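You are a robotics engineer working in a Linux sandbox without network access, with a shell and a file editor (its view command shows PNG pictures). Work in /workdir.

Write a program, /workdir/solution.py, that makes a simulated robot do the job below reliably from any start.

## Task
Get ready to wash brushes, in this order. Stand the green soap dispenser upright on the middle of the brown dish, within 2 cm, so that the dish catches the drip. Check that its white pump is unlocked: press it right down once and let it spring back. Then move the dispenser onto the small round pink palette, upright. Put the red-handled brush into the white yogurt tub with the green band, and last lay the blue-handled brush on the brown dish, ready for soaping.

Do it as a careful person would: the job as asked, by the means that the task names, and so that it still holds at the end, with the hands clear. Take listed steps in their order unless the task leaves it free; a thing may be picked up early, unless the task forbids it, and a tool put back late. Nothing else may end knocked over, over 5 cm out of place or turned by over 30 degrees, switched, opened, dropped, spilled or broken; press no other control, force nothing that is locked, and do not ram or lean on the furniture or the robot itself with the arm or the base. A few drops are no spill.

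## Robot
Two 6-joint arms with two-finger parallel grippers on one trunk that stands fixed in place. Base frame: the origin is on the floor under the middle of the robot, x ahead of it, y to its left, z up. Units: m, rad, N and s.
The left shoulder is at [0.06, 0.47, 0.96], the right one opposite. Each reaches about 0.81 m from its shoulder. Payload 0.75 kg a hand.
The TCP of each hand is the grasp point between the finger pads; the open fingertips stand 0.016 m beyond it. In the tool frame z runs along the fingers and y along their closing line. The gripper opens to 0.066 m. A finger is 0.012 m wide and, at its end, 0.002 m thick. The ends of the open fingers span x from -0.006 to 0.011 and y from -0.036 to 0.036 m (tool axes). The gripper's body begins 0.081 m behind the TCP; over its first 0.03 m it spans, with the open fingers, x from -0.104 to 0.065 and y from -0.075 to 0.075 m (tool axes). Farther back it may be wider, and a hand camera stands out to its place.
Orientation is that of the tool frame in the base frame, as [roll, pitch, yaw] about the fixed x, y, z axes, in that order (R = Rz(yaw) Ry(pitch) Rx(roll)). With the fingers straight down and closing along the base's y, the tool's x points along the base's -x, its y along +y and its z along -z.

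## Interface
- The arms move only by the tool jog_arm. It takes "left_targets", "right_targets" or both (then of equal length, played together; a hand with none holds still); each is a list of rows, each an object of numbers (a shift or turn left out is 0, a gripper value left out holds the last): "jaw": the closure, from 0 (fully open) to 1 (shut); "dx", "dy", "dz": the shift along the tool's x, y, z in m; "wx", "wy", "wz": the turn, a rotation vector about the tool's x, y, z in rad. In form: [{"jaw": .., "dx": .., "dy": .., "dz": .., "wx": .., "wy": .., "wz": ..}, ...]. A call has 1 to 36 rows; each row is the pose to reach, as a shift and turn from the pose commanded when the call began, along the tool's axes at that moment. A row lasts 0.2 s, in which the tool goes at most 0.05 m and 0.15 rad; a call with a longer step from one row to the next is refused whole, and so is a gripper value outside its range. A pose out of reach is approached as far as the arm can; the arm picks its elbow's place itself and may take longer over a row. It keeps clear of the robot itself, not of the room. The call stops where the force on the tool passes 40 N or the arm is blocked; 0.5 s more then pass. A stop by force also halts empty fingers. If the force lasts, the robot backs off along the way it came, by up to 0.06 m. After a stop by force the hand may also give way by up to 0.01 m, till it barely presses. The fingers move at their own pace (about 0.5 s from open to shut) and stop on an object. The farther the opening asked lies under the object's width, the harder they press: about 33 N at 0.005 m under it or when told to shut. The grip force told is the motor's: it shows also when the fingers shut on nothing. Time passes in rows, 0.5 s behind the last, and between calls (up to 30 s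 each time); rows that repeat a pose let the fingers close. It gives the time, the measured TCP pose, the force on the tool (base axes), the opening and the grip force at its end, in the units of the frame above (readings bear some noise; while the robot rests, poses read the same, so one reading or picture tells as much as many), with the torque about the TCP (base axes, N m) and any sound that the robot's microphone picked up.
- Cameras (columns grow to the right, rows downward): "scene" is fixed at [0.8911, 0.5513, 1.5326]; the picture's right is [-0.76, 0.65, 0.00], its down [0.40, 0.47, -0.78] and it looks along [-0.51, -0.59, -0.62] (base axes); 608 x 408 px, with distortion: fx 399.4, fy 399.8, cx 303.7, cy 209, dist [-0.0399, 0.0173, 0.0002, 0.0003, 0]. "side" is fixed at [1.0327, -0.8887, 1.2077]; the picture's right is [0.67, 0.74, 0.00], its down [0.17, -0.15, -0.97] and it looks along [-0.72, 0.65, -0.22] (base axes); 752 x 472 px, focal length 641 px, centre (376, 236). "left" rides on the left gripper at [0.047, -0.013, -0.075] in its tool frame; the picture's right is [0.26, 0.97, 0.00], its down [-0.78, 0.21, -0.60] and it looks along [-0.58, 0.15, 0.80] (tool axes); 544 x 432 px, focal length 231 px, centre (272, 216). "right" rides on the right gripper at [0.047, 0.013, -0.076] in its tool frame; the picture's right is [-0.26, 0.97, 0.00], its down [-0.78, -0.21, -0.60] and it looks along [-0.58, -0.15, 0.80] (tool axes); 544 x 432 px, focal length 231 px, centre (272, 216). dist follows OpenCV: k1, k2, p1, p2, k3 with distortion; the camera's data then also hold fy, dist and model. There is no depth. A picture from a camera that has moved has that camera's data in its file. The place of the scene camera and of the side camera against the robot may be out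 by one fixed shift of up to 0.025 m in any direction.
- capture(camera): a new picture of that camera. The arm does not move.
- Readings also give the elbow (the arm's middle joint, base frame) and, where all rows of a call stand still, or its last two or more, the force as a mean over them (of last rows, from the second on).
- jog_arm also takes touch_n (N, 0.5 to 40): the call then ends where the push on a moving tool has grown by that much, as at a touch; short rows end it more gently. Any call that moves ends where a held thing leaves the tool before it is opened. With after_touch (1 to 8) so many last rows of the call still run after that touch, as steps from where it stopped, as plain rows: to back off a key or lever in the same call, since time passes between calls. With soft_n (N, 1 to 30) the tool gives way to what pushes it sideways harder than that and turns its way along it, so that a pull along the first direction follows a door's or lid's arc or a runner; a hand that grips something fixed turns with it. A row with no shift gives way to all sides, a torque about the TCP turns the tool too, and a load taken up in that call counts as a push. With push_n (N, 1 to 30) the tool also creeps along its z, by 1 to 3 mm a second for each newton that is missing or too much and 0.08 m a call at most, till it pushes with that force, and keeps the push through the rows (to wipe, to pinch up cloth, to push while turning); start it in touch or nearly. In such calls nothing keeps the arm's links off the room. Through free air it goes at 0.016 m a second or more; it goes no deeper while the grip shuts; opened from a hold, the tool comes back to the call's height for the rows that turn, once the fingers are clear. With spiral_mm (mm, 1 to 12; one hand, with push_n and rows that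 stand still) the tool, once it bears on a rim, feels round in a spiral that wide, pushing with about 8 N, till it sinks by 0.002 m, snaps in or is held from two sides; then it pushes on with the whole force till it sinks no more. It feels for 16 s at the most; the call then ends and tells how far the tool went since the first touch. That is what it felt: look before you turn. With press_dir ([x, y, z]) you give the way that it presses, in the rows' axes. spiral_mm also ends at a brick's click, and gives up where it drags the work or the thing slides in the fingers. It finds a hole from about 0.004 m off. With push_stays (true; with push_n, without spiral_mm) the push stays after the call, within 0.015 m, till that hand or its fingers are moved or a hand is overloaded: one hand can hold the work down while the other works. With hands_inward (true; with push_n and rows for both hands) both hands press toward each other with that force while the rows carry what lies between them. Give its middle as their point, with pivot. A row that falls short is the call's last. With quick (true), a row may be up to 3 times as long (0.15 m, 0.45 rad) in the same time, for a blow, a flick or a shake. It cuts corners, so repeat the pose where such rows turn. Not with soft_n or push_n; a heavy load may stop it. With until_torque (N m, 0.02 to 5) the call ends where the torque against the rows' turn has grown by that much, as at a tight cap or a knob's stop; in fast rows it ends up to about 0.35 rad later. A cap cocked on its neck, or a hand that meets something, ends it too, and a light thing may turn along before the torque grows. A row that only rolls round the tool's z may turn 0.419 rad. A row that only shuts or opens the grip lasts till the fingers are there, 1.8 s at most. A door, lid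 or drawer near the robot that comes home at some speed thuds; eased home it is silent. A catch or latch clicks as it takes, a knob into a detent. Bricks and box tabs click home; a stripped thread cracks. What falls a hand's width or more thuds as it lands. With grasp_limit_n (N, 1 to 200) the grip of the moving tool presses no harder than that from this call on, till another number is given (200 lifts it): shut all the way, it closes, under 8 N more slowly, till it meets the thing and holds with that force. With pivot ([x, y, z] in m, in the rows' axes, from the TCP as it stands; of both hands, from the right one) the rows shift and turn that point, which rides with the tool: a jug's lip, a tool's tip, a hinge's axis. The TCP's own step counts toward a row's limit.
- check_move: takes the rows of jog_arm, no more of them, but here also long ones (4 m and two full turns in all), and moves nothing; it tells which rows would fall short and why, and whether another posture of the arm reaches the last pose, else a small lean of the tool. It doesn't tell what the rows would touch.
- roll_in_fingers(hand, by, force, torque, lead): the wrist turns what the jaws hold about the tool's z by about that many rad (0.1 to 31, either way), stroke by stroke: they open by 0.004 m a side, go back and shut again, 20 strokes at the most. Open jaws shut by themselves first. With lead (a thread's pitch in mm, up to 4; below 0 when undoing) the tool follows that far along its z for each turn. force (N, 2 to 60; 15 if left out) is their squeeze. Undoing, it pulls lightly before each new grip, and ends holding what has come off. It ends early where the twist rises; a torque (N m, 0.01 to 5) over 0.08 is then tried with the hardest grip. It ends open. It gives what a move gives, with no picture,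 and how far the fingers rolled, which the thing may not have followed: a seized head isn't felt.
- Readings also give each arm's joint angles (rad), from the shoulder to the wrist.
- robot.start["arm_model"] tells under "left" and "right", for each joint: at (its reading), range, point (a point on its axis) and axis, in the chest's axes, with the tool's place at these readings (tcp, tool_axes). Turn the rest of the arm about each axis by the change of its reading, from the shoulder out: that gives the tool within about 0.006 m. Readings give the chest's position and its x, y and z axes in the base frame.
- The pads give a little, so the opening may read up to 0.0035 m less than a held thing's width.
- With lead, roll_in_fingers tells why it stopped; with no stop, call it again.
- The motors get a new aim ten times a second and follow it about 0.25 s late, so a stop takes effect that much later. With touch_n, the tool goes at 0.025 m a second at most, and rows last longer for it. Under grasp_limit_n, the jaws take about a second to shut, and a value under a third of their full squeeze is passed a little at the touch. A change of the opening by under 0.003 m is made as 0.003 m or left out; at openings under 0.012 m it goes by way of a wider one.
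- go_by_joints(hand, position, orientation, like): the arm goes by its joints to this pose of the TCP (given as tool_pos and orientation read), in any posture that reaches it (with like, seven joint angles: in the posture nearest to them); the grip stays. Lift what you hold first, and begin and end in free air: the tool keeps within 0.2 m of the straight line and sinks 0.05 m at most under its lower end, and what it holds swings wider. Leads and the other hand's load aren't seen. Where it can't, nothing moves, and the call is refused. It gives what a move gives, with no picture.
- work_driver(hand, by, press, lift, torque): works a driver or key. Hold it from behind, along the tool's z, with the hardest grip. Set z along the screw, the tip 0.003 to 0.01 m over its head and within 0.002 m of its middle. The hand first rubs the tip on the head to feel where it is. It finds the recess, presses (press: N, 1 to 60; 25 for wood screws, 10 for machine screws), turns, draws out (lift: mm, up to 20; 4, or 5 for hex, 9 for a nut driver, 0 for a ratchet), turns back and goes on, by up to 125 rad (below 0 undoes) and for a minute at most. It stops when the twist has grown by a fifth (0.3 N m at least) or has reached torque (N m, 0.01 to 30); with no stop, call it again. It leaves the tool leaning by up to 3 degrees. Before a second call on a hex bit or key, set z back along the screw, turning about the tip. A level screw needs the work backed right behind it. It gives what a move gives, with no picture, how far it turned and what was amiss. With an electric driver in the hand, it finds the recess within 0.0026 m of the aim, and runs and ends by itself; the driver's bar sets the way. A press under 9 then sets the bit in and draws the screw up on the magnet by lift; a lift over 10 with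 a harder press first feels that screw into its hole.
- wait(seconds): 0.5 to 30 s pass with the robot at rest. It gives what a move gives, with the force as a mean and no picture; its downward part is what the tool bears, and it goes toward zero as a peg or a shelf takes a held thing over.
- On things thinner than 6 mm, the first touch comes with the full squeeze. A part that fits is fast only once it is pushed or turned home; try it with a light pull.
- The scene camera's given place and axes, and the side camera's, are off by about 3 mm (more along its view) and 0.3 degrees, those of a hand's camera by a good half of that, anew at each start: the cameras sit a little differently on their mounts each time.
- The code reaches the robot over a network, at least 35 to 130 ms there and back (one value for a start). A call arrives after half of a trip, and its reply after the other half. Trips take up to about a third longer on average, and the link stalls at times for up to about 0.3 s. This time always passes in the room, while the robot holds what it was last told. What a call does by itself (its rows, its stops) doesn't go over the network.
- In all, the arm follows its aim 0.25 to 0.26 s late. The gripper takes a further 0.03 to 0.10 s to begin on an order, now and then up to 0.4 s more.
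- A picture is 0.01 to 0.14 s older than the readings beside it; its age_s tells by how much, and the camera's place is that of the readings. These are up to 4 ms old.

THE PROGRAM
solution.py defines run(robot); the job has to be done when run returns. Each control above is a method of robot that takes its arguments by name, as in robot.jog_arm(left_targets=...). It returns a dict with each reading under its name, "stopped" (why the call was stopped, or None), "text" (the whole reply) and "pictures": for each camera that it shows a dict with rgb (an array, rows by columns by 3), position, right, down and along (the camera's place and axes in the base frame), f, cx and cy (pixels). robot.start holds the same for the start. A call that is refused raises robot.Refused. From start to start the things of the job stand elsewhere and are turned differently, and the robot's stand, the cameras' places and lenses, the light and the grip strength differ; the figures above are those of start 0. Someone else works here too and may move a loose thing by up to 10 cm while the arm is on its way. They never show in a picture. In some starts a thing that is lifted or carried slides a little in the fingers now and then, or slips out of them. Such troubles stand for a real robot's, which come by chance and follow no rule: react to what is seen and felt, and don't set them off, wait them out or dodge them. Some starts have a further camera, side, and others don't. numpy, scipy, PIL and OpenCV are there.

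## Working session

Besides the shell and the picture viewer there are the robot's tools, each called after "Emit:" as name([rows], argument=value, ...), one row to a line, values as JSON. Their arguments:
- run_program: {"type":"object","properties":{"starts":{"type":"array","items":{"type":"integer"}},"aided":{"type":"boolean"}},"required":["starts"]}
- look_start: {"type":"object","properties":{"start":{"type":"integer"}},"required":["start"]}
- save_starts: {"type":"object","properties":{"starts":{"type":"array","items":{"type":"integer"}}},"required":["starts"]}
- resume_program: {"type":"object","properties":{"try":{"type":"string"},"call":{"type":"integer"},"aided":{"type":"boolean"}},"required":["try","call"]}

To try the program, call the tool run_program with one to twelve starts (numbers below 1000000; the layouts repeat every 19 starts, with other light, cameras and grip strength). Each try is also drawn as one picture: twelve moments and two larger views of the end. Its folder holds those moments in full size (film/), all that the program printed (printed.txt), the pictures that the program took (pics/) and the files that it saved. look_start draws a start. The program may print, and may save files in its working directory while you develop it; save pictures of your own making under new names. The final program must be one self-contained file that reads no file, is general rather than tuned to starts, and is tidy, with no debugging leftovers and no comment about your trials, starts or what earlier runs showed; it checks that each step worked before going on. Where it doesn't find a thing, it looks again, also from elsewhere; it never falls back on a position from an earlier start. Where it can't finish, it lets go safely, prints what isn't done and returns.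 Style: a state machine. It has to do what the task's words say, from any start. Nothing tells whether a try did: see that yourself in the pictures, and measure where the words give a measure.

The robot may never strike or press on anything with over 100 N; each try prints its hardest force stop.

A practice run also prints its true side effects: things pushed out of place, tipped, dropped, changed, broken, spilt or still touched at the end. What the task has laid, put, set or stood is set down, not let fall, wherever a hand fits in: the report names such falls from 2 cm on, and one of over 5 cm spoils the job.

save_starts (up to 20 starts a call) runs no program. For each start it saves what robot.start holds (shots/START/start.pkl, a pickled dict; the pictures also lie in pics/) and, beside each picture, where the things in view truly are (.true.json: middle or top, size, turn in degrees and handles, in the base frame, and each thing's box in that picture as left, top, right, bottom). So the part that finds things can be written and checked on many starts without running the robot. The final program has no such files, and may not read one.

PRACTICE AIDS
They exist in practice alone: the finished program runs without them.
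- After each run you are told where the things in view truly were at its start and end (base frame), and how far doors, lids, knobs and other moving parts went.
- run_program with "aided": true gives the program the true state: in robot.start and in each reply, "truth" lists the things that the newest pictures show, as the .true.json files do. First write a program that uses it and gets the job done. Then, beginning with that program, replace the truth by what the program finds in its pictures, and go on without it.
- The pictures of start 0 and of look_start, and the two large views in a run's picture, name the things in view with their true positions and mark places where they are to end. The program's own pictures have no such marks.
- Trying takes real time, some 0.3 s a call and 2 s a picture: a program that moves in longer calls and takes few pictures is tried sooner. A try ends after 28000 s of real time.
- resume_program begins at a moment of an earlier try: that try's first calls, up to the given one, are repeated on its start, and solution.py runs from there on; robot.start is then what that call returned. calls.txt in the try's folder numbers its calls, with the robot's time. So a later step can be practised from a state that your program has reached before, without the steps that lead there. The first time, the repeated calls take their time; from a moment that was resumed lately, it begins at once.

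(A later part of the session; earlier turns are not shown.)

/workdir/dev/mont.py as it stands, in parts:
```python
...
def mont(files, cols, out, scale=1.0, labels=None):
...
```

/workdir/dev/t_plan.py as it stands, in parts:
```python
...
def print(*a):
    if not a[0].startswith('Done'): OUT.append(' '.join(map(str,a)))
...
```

View /tmp/m146.png

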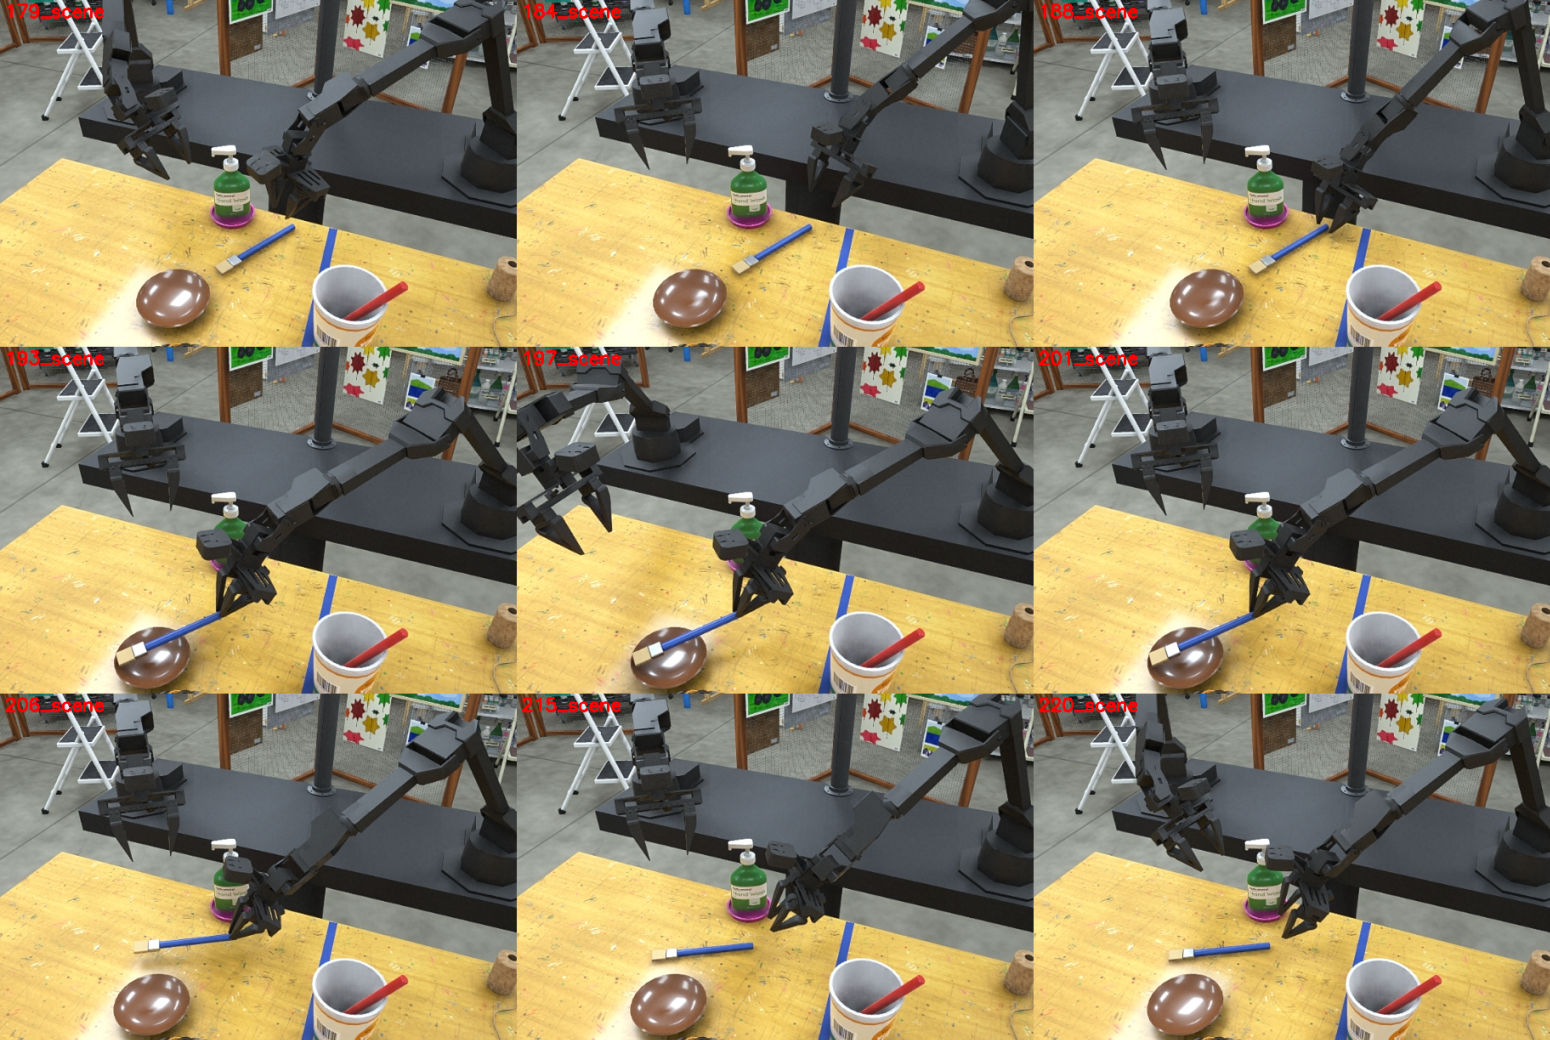

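View /tmp/m153.png

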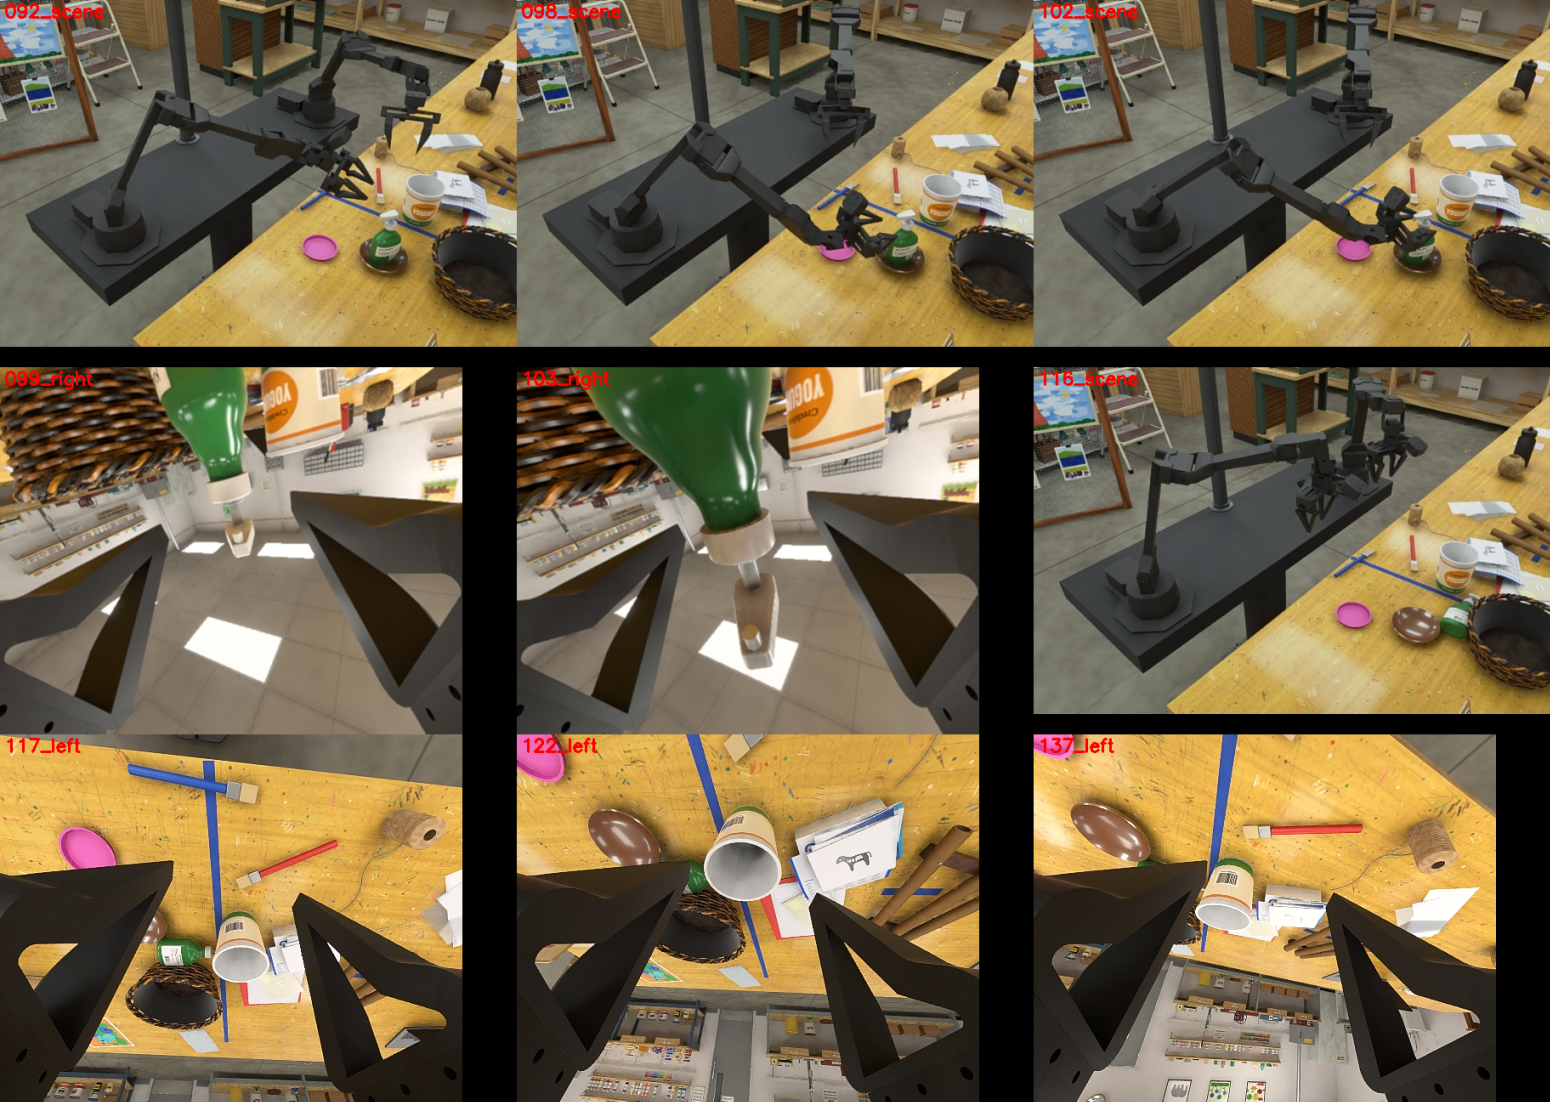

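```bash
cd /workdir/dev && python -c "
from mont import mont
import cv2
d='../runs/032_start146/pics/'
n=['185_left','189_left','194_left','195_right','199_right','207_left']
mont([d+x+'.png' for x in n],3,'/tmp/m146.png',1,n)
"; cat dbg.py; sed -n '/^class Brush/,$p' parts/p4_things.py; sed -n '/^class Load/,/^class Disp/p' parts/p4_things.py
```

```text
import pickle, time, builtins
LOG=[]; TRUE={}; JOB=[]
NAMES={'soap dispenser':'soap dispenser','yogurt tub':'yogurt tub','brown dish':'glazed dish','pink palette':'round palette','red brush':'wash brush','blue brush':'glaze brush'}
NOTE=open('notes.txt','w'); STREAM=open('log.pkl','wb')
np.set_printoptions(precision=4,suppress=True,linewidth=200)
def note(*a): builtins.print(len(LOG)-1,*a,file=NOTE,flush=True)
def print(*a):
    note('PRINT',*a)
    if not a[0].startswith('Done'): builtins.print(len(LOG)-1,*a)
def mm(v): return '('+' '.join('%.1f'%(x*1e3) for x in np.atleast_1d(v))+')'
_call=Link.call
def _logged(self,control,**k):
    r=_call(self,control,**k); LOG.append(0); pickle.dump((control,k,r),STREAM); STREAM.flush()
    for t in [t for t in r.get('truth',[]) if t['name'] in NAMES.values() or 'pump' in t['name']] if control=='capture' else []:
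        o=TRUE.get(t['name']); TRUE[t['name']]=t
        if o and (norm(np.subtract(o['centre'],t['centre']))>.0025 and 'pump' not in t['name'] or abs((o.get('now') or 0)-(t.get('now') or 0))>.0002): note('    TRUE',t['name'],t['centre'],t.get('yaw'),t.get('tilt'),t.get('foot_top_z'),t.get('now'))
    for l in r['text'].split('\n'):
        if r.get('stopped') and 'stop' in l.lower() or 'sound' in l.lower() or 'hear' in l.lower(): note('   TEXT',l[:200])
    return r
Link.call=_logged
def _wrap(cls,name,before=None,after=None):
    f=getattr(cls,name)
    def g(self,*a,**k):
        if before: before(self,*a,**k)
        r=f(self,*a,**k)
        if after: after(self,r,*a,**k)
        return r
    setattr(cls,name,g)
for _s in State:
    if _s.name!='END': _wrap(Job,_s.name.lower(),before=lambda self,n=_s.name: (note('STATE',n,'t=%.0f cpu=%.0f wall=%.0f'%(self.link.readings['t'],time.process_time(),time.time()-T0)),SNAP.append((len(LOG)-1,n,[t.frame for t in self.things]))))
SNAP=[]
def _found(self,r,fit):
    g=fit.grade
    t=TRUE.get(NAMES[self.name]); s=''
    SNAP.append((len(LOG)-1,self.name,self.frame))
    if self.frame is not None:
        c=apply(self.frame,(0,0,{'s':.0685,'y':.064,'p':.006}.get(self.name[0],.013*('dish' in self.name))))
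        s='%s yaw %.0f tilt %.1f'%(mm(c),heading(self.frame[:,0])/DEG,np.arccos(min(1,self.frame[2,2]))/DEG)
        if t: s+=' err %s tyaw %s ttilt %s'%(mm(c-t['centre']),t['yaw'],t['tilt'])
    note('  find',self.name,'%.2f'%g,'' if self.seen else 'UNSEEN',s)
_wrap(Thing,'adopt',after=_found); _wrap(Load,'find_in_hand',before=lambda s,*a:setattr(s,'_b',s.frame),after=lambda s,g,*a:note('  in hand moved',mm(gap(s._b,s.frame))))
_wrap(Arm,'follow',after=lambda s,r,path,*a,**k: note('    move',s.hand[0],mm(s.tool[:3,3]),'miss',mm(gap(s.kinematics.tool(path[-1]),s.tool)),'F',s.reading('ft_force'),'load',s.load,'w',s.width))
_wrap(Arm,'bear_down',after=lambda s,r,tool,f: note('    move',s.hand[0],mm(s.tool[:3,3]),'miss',mm(gap(tool,s.tool)),'F',s.reading('ft_force'),'load',s.load,'w',s.width))
_wrap(Arm,'grip',after=lambda s,r,*a,**k: note('    grip',s.hand[0],s.width,s.reading('grasp_force'),mm(s.tool[:3,3]),np.round(s.q,2)))
_wrap(Job,'choose',after=lambda s,r: s.plan and r.name in('TAKE','PRESS') and note('  plan',s.plan.arm.hand,'grasp',mm(s.plan.grasp[:3,3]),np.round(s.plan.grasp[:3,2],2),'goal',mm(s.plan.goal[:3,3]),np.round(s.plan.approach[-1],2),np.round(s.plan.retreat[0],2)))
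CPU=[time.process_time()]
def _dog(*a,**k):
    if time.process_time()-CPU[0]>400 or len(LOG)>900: raise RuntimeError('watchdog')
_wrap(Room,'gaps',before=_dog); _wrap(Kinematics,'loads',before=None) if 0 else None; _wrap(Link,'call',before=_dog,after=lambda *a,**k:CPU.__setitem__(0,time.process_time()))
import threading, faulthandler, os
def _kill():
    faulthandler.dump_traceback(NOTE); NOTE.flush(); os._exit(3)
_T=threading.Timer(9000,_kill); _T.daemon=True; _T.start()
_run=run; T0=time.time()
def run(robot):
    LOG.append(0); pickle.dump(('start',{},robot.start),STREAM); TRUE.update({t['name']:t for t in robot.start.get('truth',[])})
    try: _run(robot)
    finally: note('END wall=%.0f,%dMB'%(time.time()-T0,__import__('resource').getrusage(0).ru_maxrss//1024)); pickle.dump(SNAP,open('snap.pkl','wb'))
class Brush(Load):
    """Its frame lies at its middle, with x toward the bristles."""

    SURE_GRADE = 0.88
    HALF, RADIUS = 0.1, 0.006
    FERRULE, FERRULE_WIDTH = 0.042, 0.023           # from this x on, the fingers meet the ferrule
    width, opening, weight = 0.013, 0.036, 0.0
    solids = [(-.025, .069, .007, -RADIUS, RADIUS), (.075, .013, .013, -RADIUS, RADIUS)]
    rests = [pose(place=(0, 0, RADIUS))]
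    leanings = [pose(rot_y(side * 10 * DEG), (0, 0, .023)) for side in (1, -1)]
    turns = 72

    def __init__(self, others, colour):
        def line(start, end, count, y=0.0):
            return np.linspace((start, y, 0), (end, y, 0), count)

        super().__init__(others)
        self.name, self.colour = f'{colour} brush', colour
        self.parts = [(rod(*np.linspace((-self.HALF, .0057, .005), (.05, .0073, .0057), 6), power=2.6), (colour,)),
                      (rod((.05, .011, .004), (.071, .0118, .0038), power=8), ('white',))]
        self.probes = [(line(-.092, .042, 12), (colour,), 0.8), (line(.057, .065, 2), ('white',), 0.25),
                       (np.vstack([line(-.09, .04, 6, y) for y in (-.017, .017)]), (colour,), -0.4),
                       (line(.06, .095, 4), (colour,), -0.5), (line(-.13, -.112, 2), (colour,), -0.15)]

    def aspect(self, frames, view):
        """Seen end on, the brush hides itself."""
        sights = frames[:, :3, 3] - view.frame[:3, 3]
        return ramp(norm(np.cross(sights, frames[:, :3, 0])) / norm(sights), 0.15, 0.35)

    def width_at(self, point):
        return self.FERRULE_WIDTH if point[0] > self.FERRULE else self.width

    def bed_on(self, base):
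        return base.RIM

    def map_decoys(self, views):
        """Note where else the handle's colour shows, as on a strip of tape."""
        sights = [self.visible(CELLS, view) for view in views]
        votes = sum((view.match(self.colour, pixels) - 0.4) * visible for view, (pixels, visible) in zip(views, sights))
        self.decoys |= ndimage.binary_dilation((votes > 0) & (self.distance(CELLS) > 0.015))

    def fit_resting(self, guess, views):
        """A handle that lies all along in front of decoys is doubted."""
        frame, grade = super().fit_resting(guess, views)
        handle, masked, seen = apply(frame, self.probes[0][0])[None], 0.0, 1e-6
        for view in views:
            pixels, visible = self.visible(handle, view)
            masked += (look_up(self.decoys, view.at_height(view.rays(pixels), TABLE_Z)) * visible).sum()
            seen += visible.sum()
        return Fit(frame, grade - 0.3 * ramp(masked / seen, 0.6, 0.9))

    def grasps(self):
        """Across the handle or, at need, the ferrule: from above, leaning along the brush.

        The fingertips end just short of its under side, or beyond it where there is room.
        """
        found = []
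        for x, yaw, pitch, depth in itertools.product((-.087, -.07, -.035, -.015, 0, .025, .061), (0, np.pi),
                                                      (46, 56, 66, 78, 90, 102), (0.005, 0.012)):
            axes = pointing(yaw, pitch * DEG)
            lowest = min(axes[2] @ (corner, 0, FINGERTIP[2]) for corner in FINGER_END)
            found.append(Grasp(pose(axes, (x, 0, 0) - (depth + lowest) / axes[2, 2] * axes[:, 2]),
                               150 * x ** 2 + ((pitch - 88) / 35) ** 2 - 100 * depth, x > self.FERRULE or pitch < 50))
        return found


class Load(Thing):
    """A thing that gets carried."""

    SHARP_GRADE = Thing.GOOD_GRADE
    width, opening, weight = 0.0, OPENING, 0.0      # at the grasp; of the fingers before it; in N
    droop = 0.0                                     # how far it turns in the fingers when lifted on its side
    stretch = 1.0                                   # how far it is carried across between two checks of the hold
    grasps = ()

    def width_at(self, point):
        return self.width

    def fills(self, arm):
        """Whether the fingers have stopped at a width that the thing has where they are."""
        return self.width - 0.006 < arm.width < self.width_at(apply(inverse(self.frame), arm.tool[:3, 3])) + 0.004

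    def bed_on(self, base):
        return base.FLOOR

    def bed(self, spots):
        bases = [other for other in self.others if not isinstance(other, Load) and other.frame is not None]
        return super().bed(spots) + sum(self.bed_on(base) * (norm(spots - base.place[:2]) < 0.04) for base in bases)

    def fit_resting(self, guess, views):
        leaning = self.fit(guess, views, self.LOOSE)
        return prefer(super().fit_resting(leaning.frame, views), leaning)

    def find_in_hand(self, views, tool, slid):
        """Look for the thing between the fingers, where it may have shifted or swung.

        If a slide was felt, it has most likely sunk, and it may have turned any way.
        """
        slack = (0.01, 0.005, 0.01, 0.15, 0.15, 0.15) if slid else (0.01, 0.002, 0.01, 0.02, 0.15, 0.02)
        fit_held = functools.partial(self.fit, slack=slack, about=tool)
        fit = fit_held(self.frame, views)
        if fit.grade < self.SURE_GRADE or slid:
            hold, slides = inverse(tool) @ self.frame, np.linspace(-0.04, 0.04, 11)
            frames = [tool @ pose(rot_y(swing), (x, 0, z)) @ hold
                      for swing in np.linspace(-1.2, 1.2, 31) for x in slides for z in slides]
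            sunk = [fit_held(shifted(self.frame, -depth * UP), views) for depth in (0.02, 0.03, 0.04) if slid]
            rival = best_of([self.best_fit(np.array(frames), views, fit_held), *sunk])
            fit = prefer(fit, rival, 0.06 if slid else 0.14)
        self.adopt(fit)


class Dish(Thing):
    name = 'brown dish'
    SURE_GRADE = 0.9
    FLOOR, RIM = 0.007, 0.026
    SHADES = ('brown', 'umber')
    parts = [(rings((.0235, .0647)), SHADES)]
    probes = [(rings((.023, .054), (.023, .035), count=14), SHADES, 0.85),
              (rings((.02, .085), count=16), SHADES, -0.7), (rings((.02, .085), count=16), ('wood',), 0.25)]
    solids = [(0, 0, .065, 0, RIM)]
    hollow = (.052, .016)


class Palette(Thing):
    name = 'pink palette'
    FLOOR = RIM = 0.012
    parts = [(rings((0, .043), (.0115, .05)), ('pink',))]
    probes = [(rings((.01, .044), (.01, .03), count=12), ('pink',), 1), (rings((.01, .065), count=12), ('pink',), -1)]
    solids = [(0, 0, .05, 0, RIM)]


class Tub(Thing):
    name = 'yogurt tub'
    GOOD_GRADE = 0.55
    FLOOR, RIM = 0.004, 0.128
    parts = [(rings((.004, .0445), (.022, .0458)), ('olive',)), (rings((.121, .056), (.127, .056)), ('white',)),
             (rings((.024, .049), (.118, .052)), ())]
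    probes = [(rings((RIM, .047), (RIM, .03), count=12), ('grey',), 0.7),
              (rings((RIM, .072), count=16), ('grey',), -0.3),
              (rings((.08, .02), count=6), ('green',), -0.7), (rings((.013, .045), count=24), ('olive',), 1.4, 0.45)]
    solids = [(0, 0, .056, 0, RIM)]
    hollow = (.046, FLOOR)
    wall = (.054, RIM)


class Dispenser(Load):
```

View /tmp/m146.png

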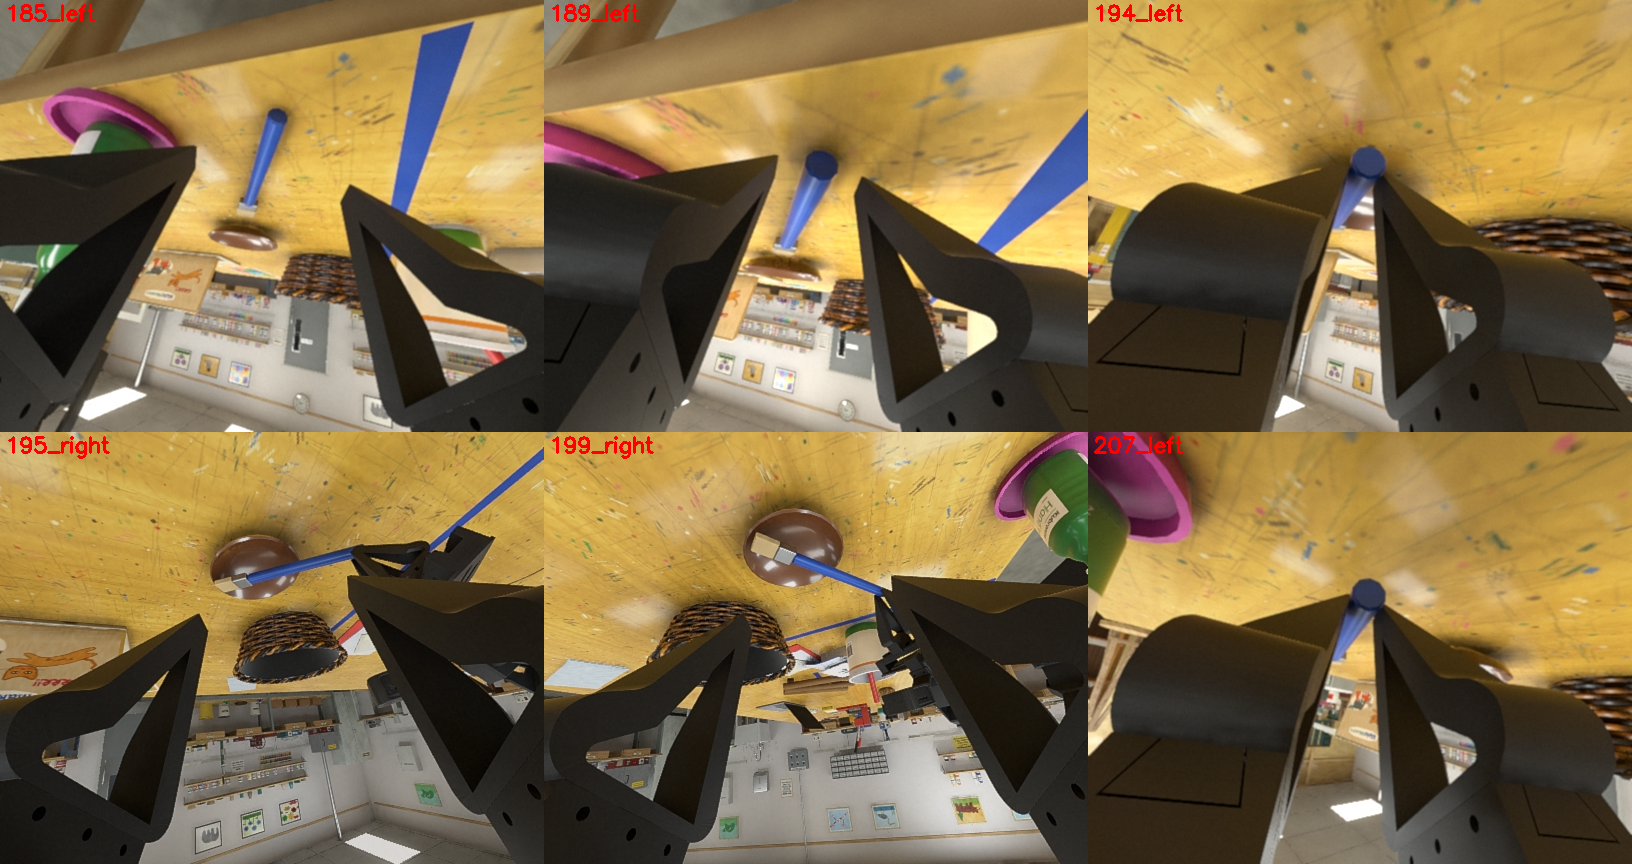

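```bash
cd /workdir && cat > solution.py <<'E'
def run(robot):
    def show(r):
        for t in r.get('truth', []):
            if t['name'] in ('glazed dish', 'glaze brush'):
                print(r['t'], t['name'], t['centre'], t.get('yaw'), t.get('tilt'), t.get('foot_top_z'))
        print(r['left_tool_pos'], r['left_grip_width'])
    print(robot.start['text'][:300])
    show(robot.capture(camera='scene'))
    robot.wait(seconds=5)
    show(robot.capture(camera='scene'))
E
```

```text
(no output)
```

Emit:
resume_program(try="032_start146", call=170, aided=true)

```text
start 146: the program crashed; ended at 281 s after 1 calls; force stops 0; side effects: glaze brush is still touched; picture: runs/033_start146/film.png
truly, at the start (base frame, m): soap dispenser middle [0.527, -0.174, 0.848], turned 90.0 degrees; glazed dish middle [0.607, -0.046, 0.793], turned 170.0 degrees; soap dispenser pump middle [0.527, -0.184, 0.938], slid to -0.0 (shut 0.0, open 0.013); round palette middle [0.343, -0.051, 0.786], turned 6.0 degrees; wash brush middle [0.47, 0.213, 0.786], turned -93.0 degrees; yogurt tub middle [0.574, 0.249, 0.844], turned 154.0 degrees; glaze brush middle [0.354, 0.111, 0.786], turned -122.0 degrees; string spool middle [0.36, 0.5, 0.818], turned 90.0 degrees
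truly, at the end (base frame, m): soap dispenser middle [0.343, -0.051, 0.861], turned 118.0 degrees; glazed dish middle [0.607, -0.046, 0.793], turned 170.0 degrees; soap dispenser pump middle [0.347, -0.059, 0.95], slid to -0.0 (shut 0.0, open 0.013); round palette middle [0.343, -0.051, 0.786], turned 6.0 degrees; wash brush middle [0.579, 0.268, 0.871], turned -88.0 degrees; yogurt tub middle [0.574, 0.249, 0.844], turned 154.0 degrees; glaze brush middle [0.421, 0.044, 0.803], turned -28.0 degrees; string spool middle [0.36, 0.5, 0.818], turned 90.0 degrees; twine offcut middle [0.46, 0.504, 0.782]; paperback book middle [0.643, 0.415, 0.797], turned 110.0 degrees
truly, parts that move: soap dispenser pump slides from 0 (shut) to 13 (open) mm: -0 at the start, -0 to 13 on the way, -0 at the end; stickered laptop lid turns from 0 (shut) to 135 (open) degrees: 107 at the start, 107 to 107 on the way, 107 at the end
t: 280.4
left_tool_pos: [0.3491, 0.0988, 0.8328]
left_orientation: [-3.115, 0.569, 2.756]
left_ft_force: [0.5, -0.7, -8.2]
left_wrist_torque: [-0.26, 0.0, -0.2]
left_grip_width: 0.0125
left_grasp_force: 25.0
left_joint angles: [1.04, 0.386, 0.0, 1.981, -0.845, 0.422, 1.367]
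left_elbow: [0.145, 0.325
Traceback (most recent call last):
  File "solution.py", line 8, in run
    show(robot.capture(camera='scene'))
    ~~~~^^^^^^^^^^^^^^^^^^^^^^^^^^^^^^^
  File "solution.py", line 5, in show
    print(r['t'], t['name'], t['centre'], t.get('yaw'), t.get('tilt'), t.get('foot_top_z'))
          ~^^^^^
KeyError: 't'
```

Emit:
resume_program(try="032_start146", call=171, aided=true)

```text
start 146: the program crashed; ended at 285 s after 1 calls; force stops 0; side effects: glaze brush is still touched; picture: runs/034_start146/film.png
truly, at the start (base frame, m): soap dispenser middle [0.527, -0.174, 0.848], turned 90.0 degrees; glazed dish middle [0.607, -0.046, 0.793], turned 170.0 degrees; soap dispenser pump middle [0.527, -0.184, 0.938], slid to -0.0 (shut 0.0, open 0.013); round palette middle [0.343, -0.051, 0.786], turned 6.0 degrees; wash brush middle [0.47, 0.213, 0.786], turned -93.0 degrees; yogurt tub middle [0.574, 0.249, 0.844], turned 154.0 degrees; glaze brush middle [0.354, 0.111, 0.786], turned -122.0 degrees; string spool middle [0.36, 0.5, 0.818], turned 90.0 degrees
truly, at the end (base frame, m): soap dispenser middle [0.343, -0.051, 0.861], turned 118.0 degrees; glazed dish middle [0.607, -0.046, 0.793], turned 170.0 degrees; soap dispenser pump middle [0.347, -0.059, 0.95], slid to -0.0 (shut 0.0, open 0.013); round palette middle [0.343, -0.051, 0.786], turned 6.0 degrees; wash brush middle [0.579, 0.268, 0.871], turned -88.0 degrees; yogurt tub middle [0.574, 0.249, 0.844], turned 154.0 degrees; glaze brush middle [0.606, -0.044, 0.821], turned -43.0 degrees; wicker basket middle [0.848, 0.096, 0.83], turned 90.0 degrees; paperback book middle [0.643, 0.415, 0.797], turned 110.0 degrees
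truly, parts that move: soap dispenser pump slides from 0 (shut) to 13 (open) mm: -0 at the start, -0 to -0 on the way, -0 at the end
t: 284.6
left_tool_pos: [0.5429, 0.0266, 0.8486]
left_orientation: [-3.077, 0.558, 2.482]
left_ft_force: [-17.5, 15.0, 2.4]
left_wrist_torque: [0.06, -0.04, 0.01]
left_grip_width: 0.0125
left_grasp_force: 25.1
left_joint angles: [0.735, 0.852, 0.0, 1.042, 0.04, 0.689, 0.033]
left_elbow: [0.257, 0.29
Traceback (most recent call last):
  File "solution.py", line 8, in run
    show(robot.capture(camera='scene'))
    ~~~~^^^^^^^^^^^^^^^^^^^^^^^^^^^^^^^
  File "solution.py", line 5, in show
    print(r['t'], t['name'], t['centre'], t.get('yaw'), t.get('tilt'), t.get('foot_top_z'))
          ~^^^^^
KeyError: 't'
```

```bash
cd /workdir && cp dev/final_031.py solution.py && cmp solution.py runs/032_start146/solution.py && echo restored
```

```text
restored
```

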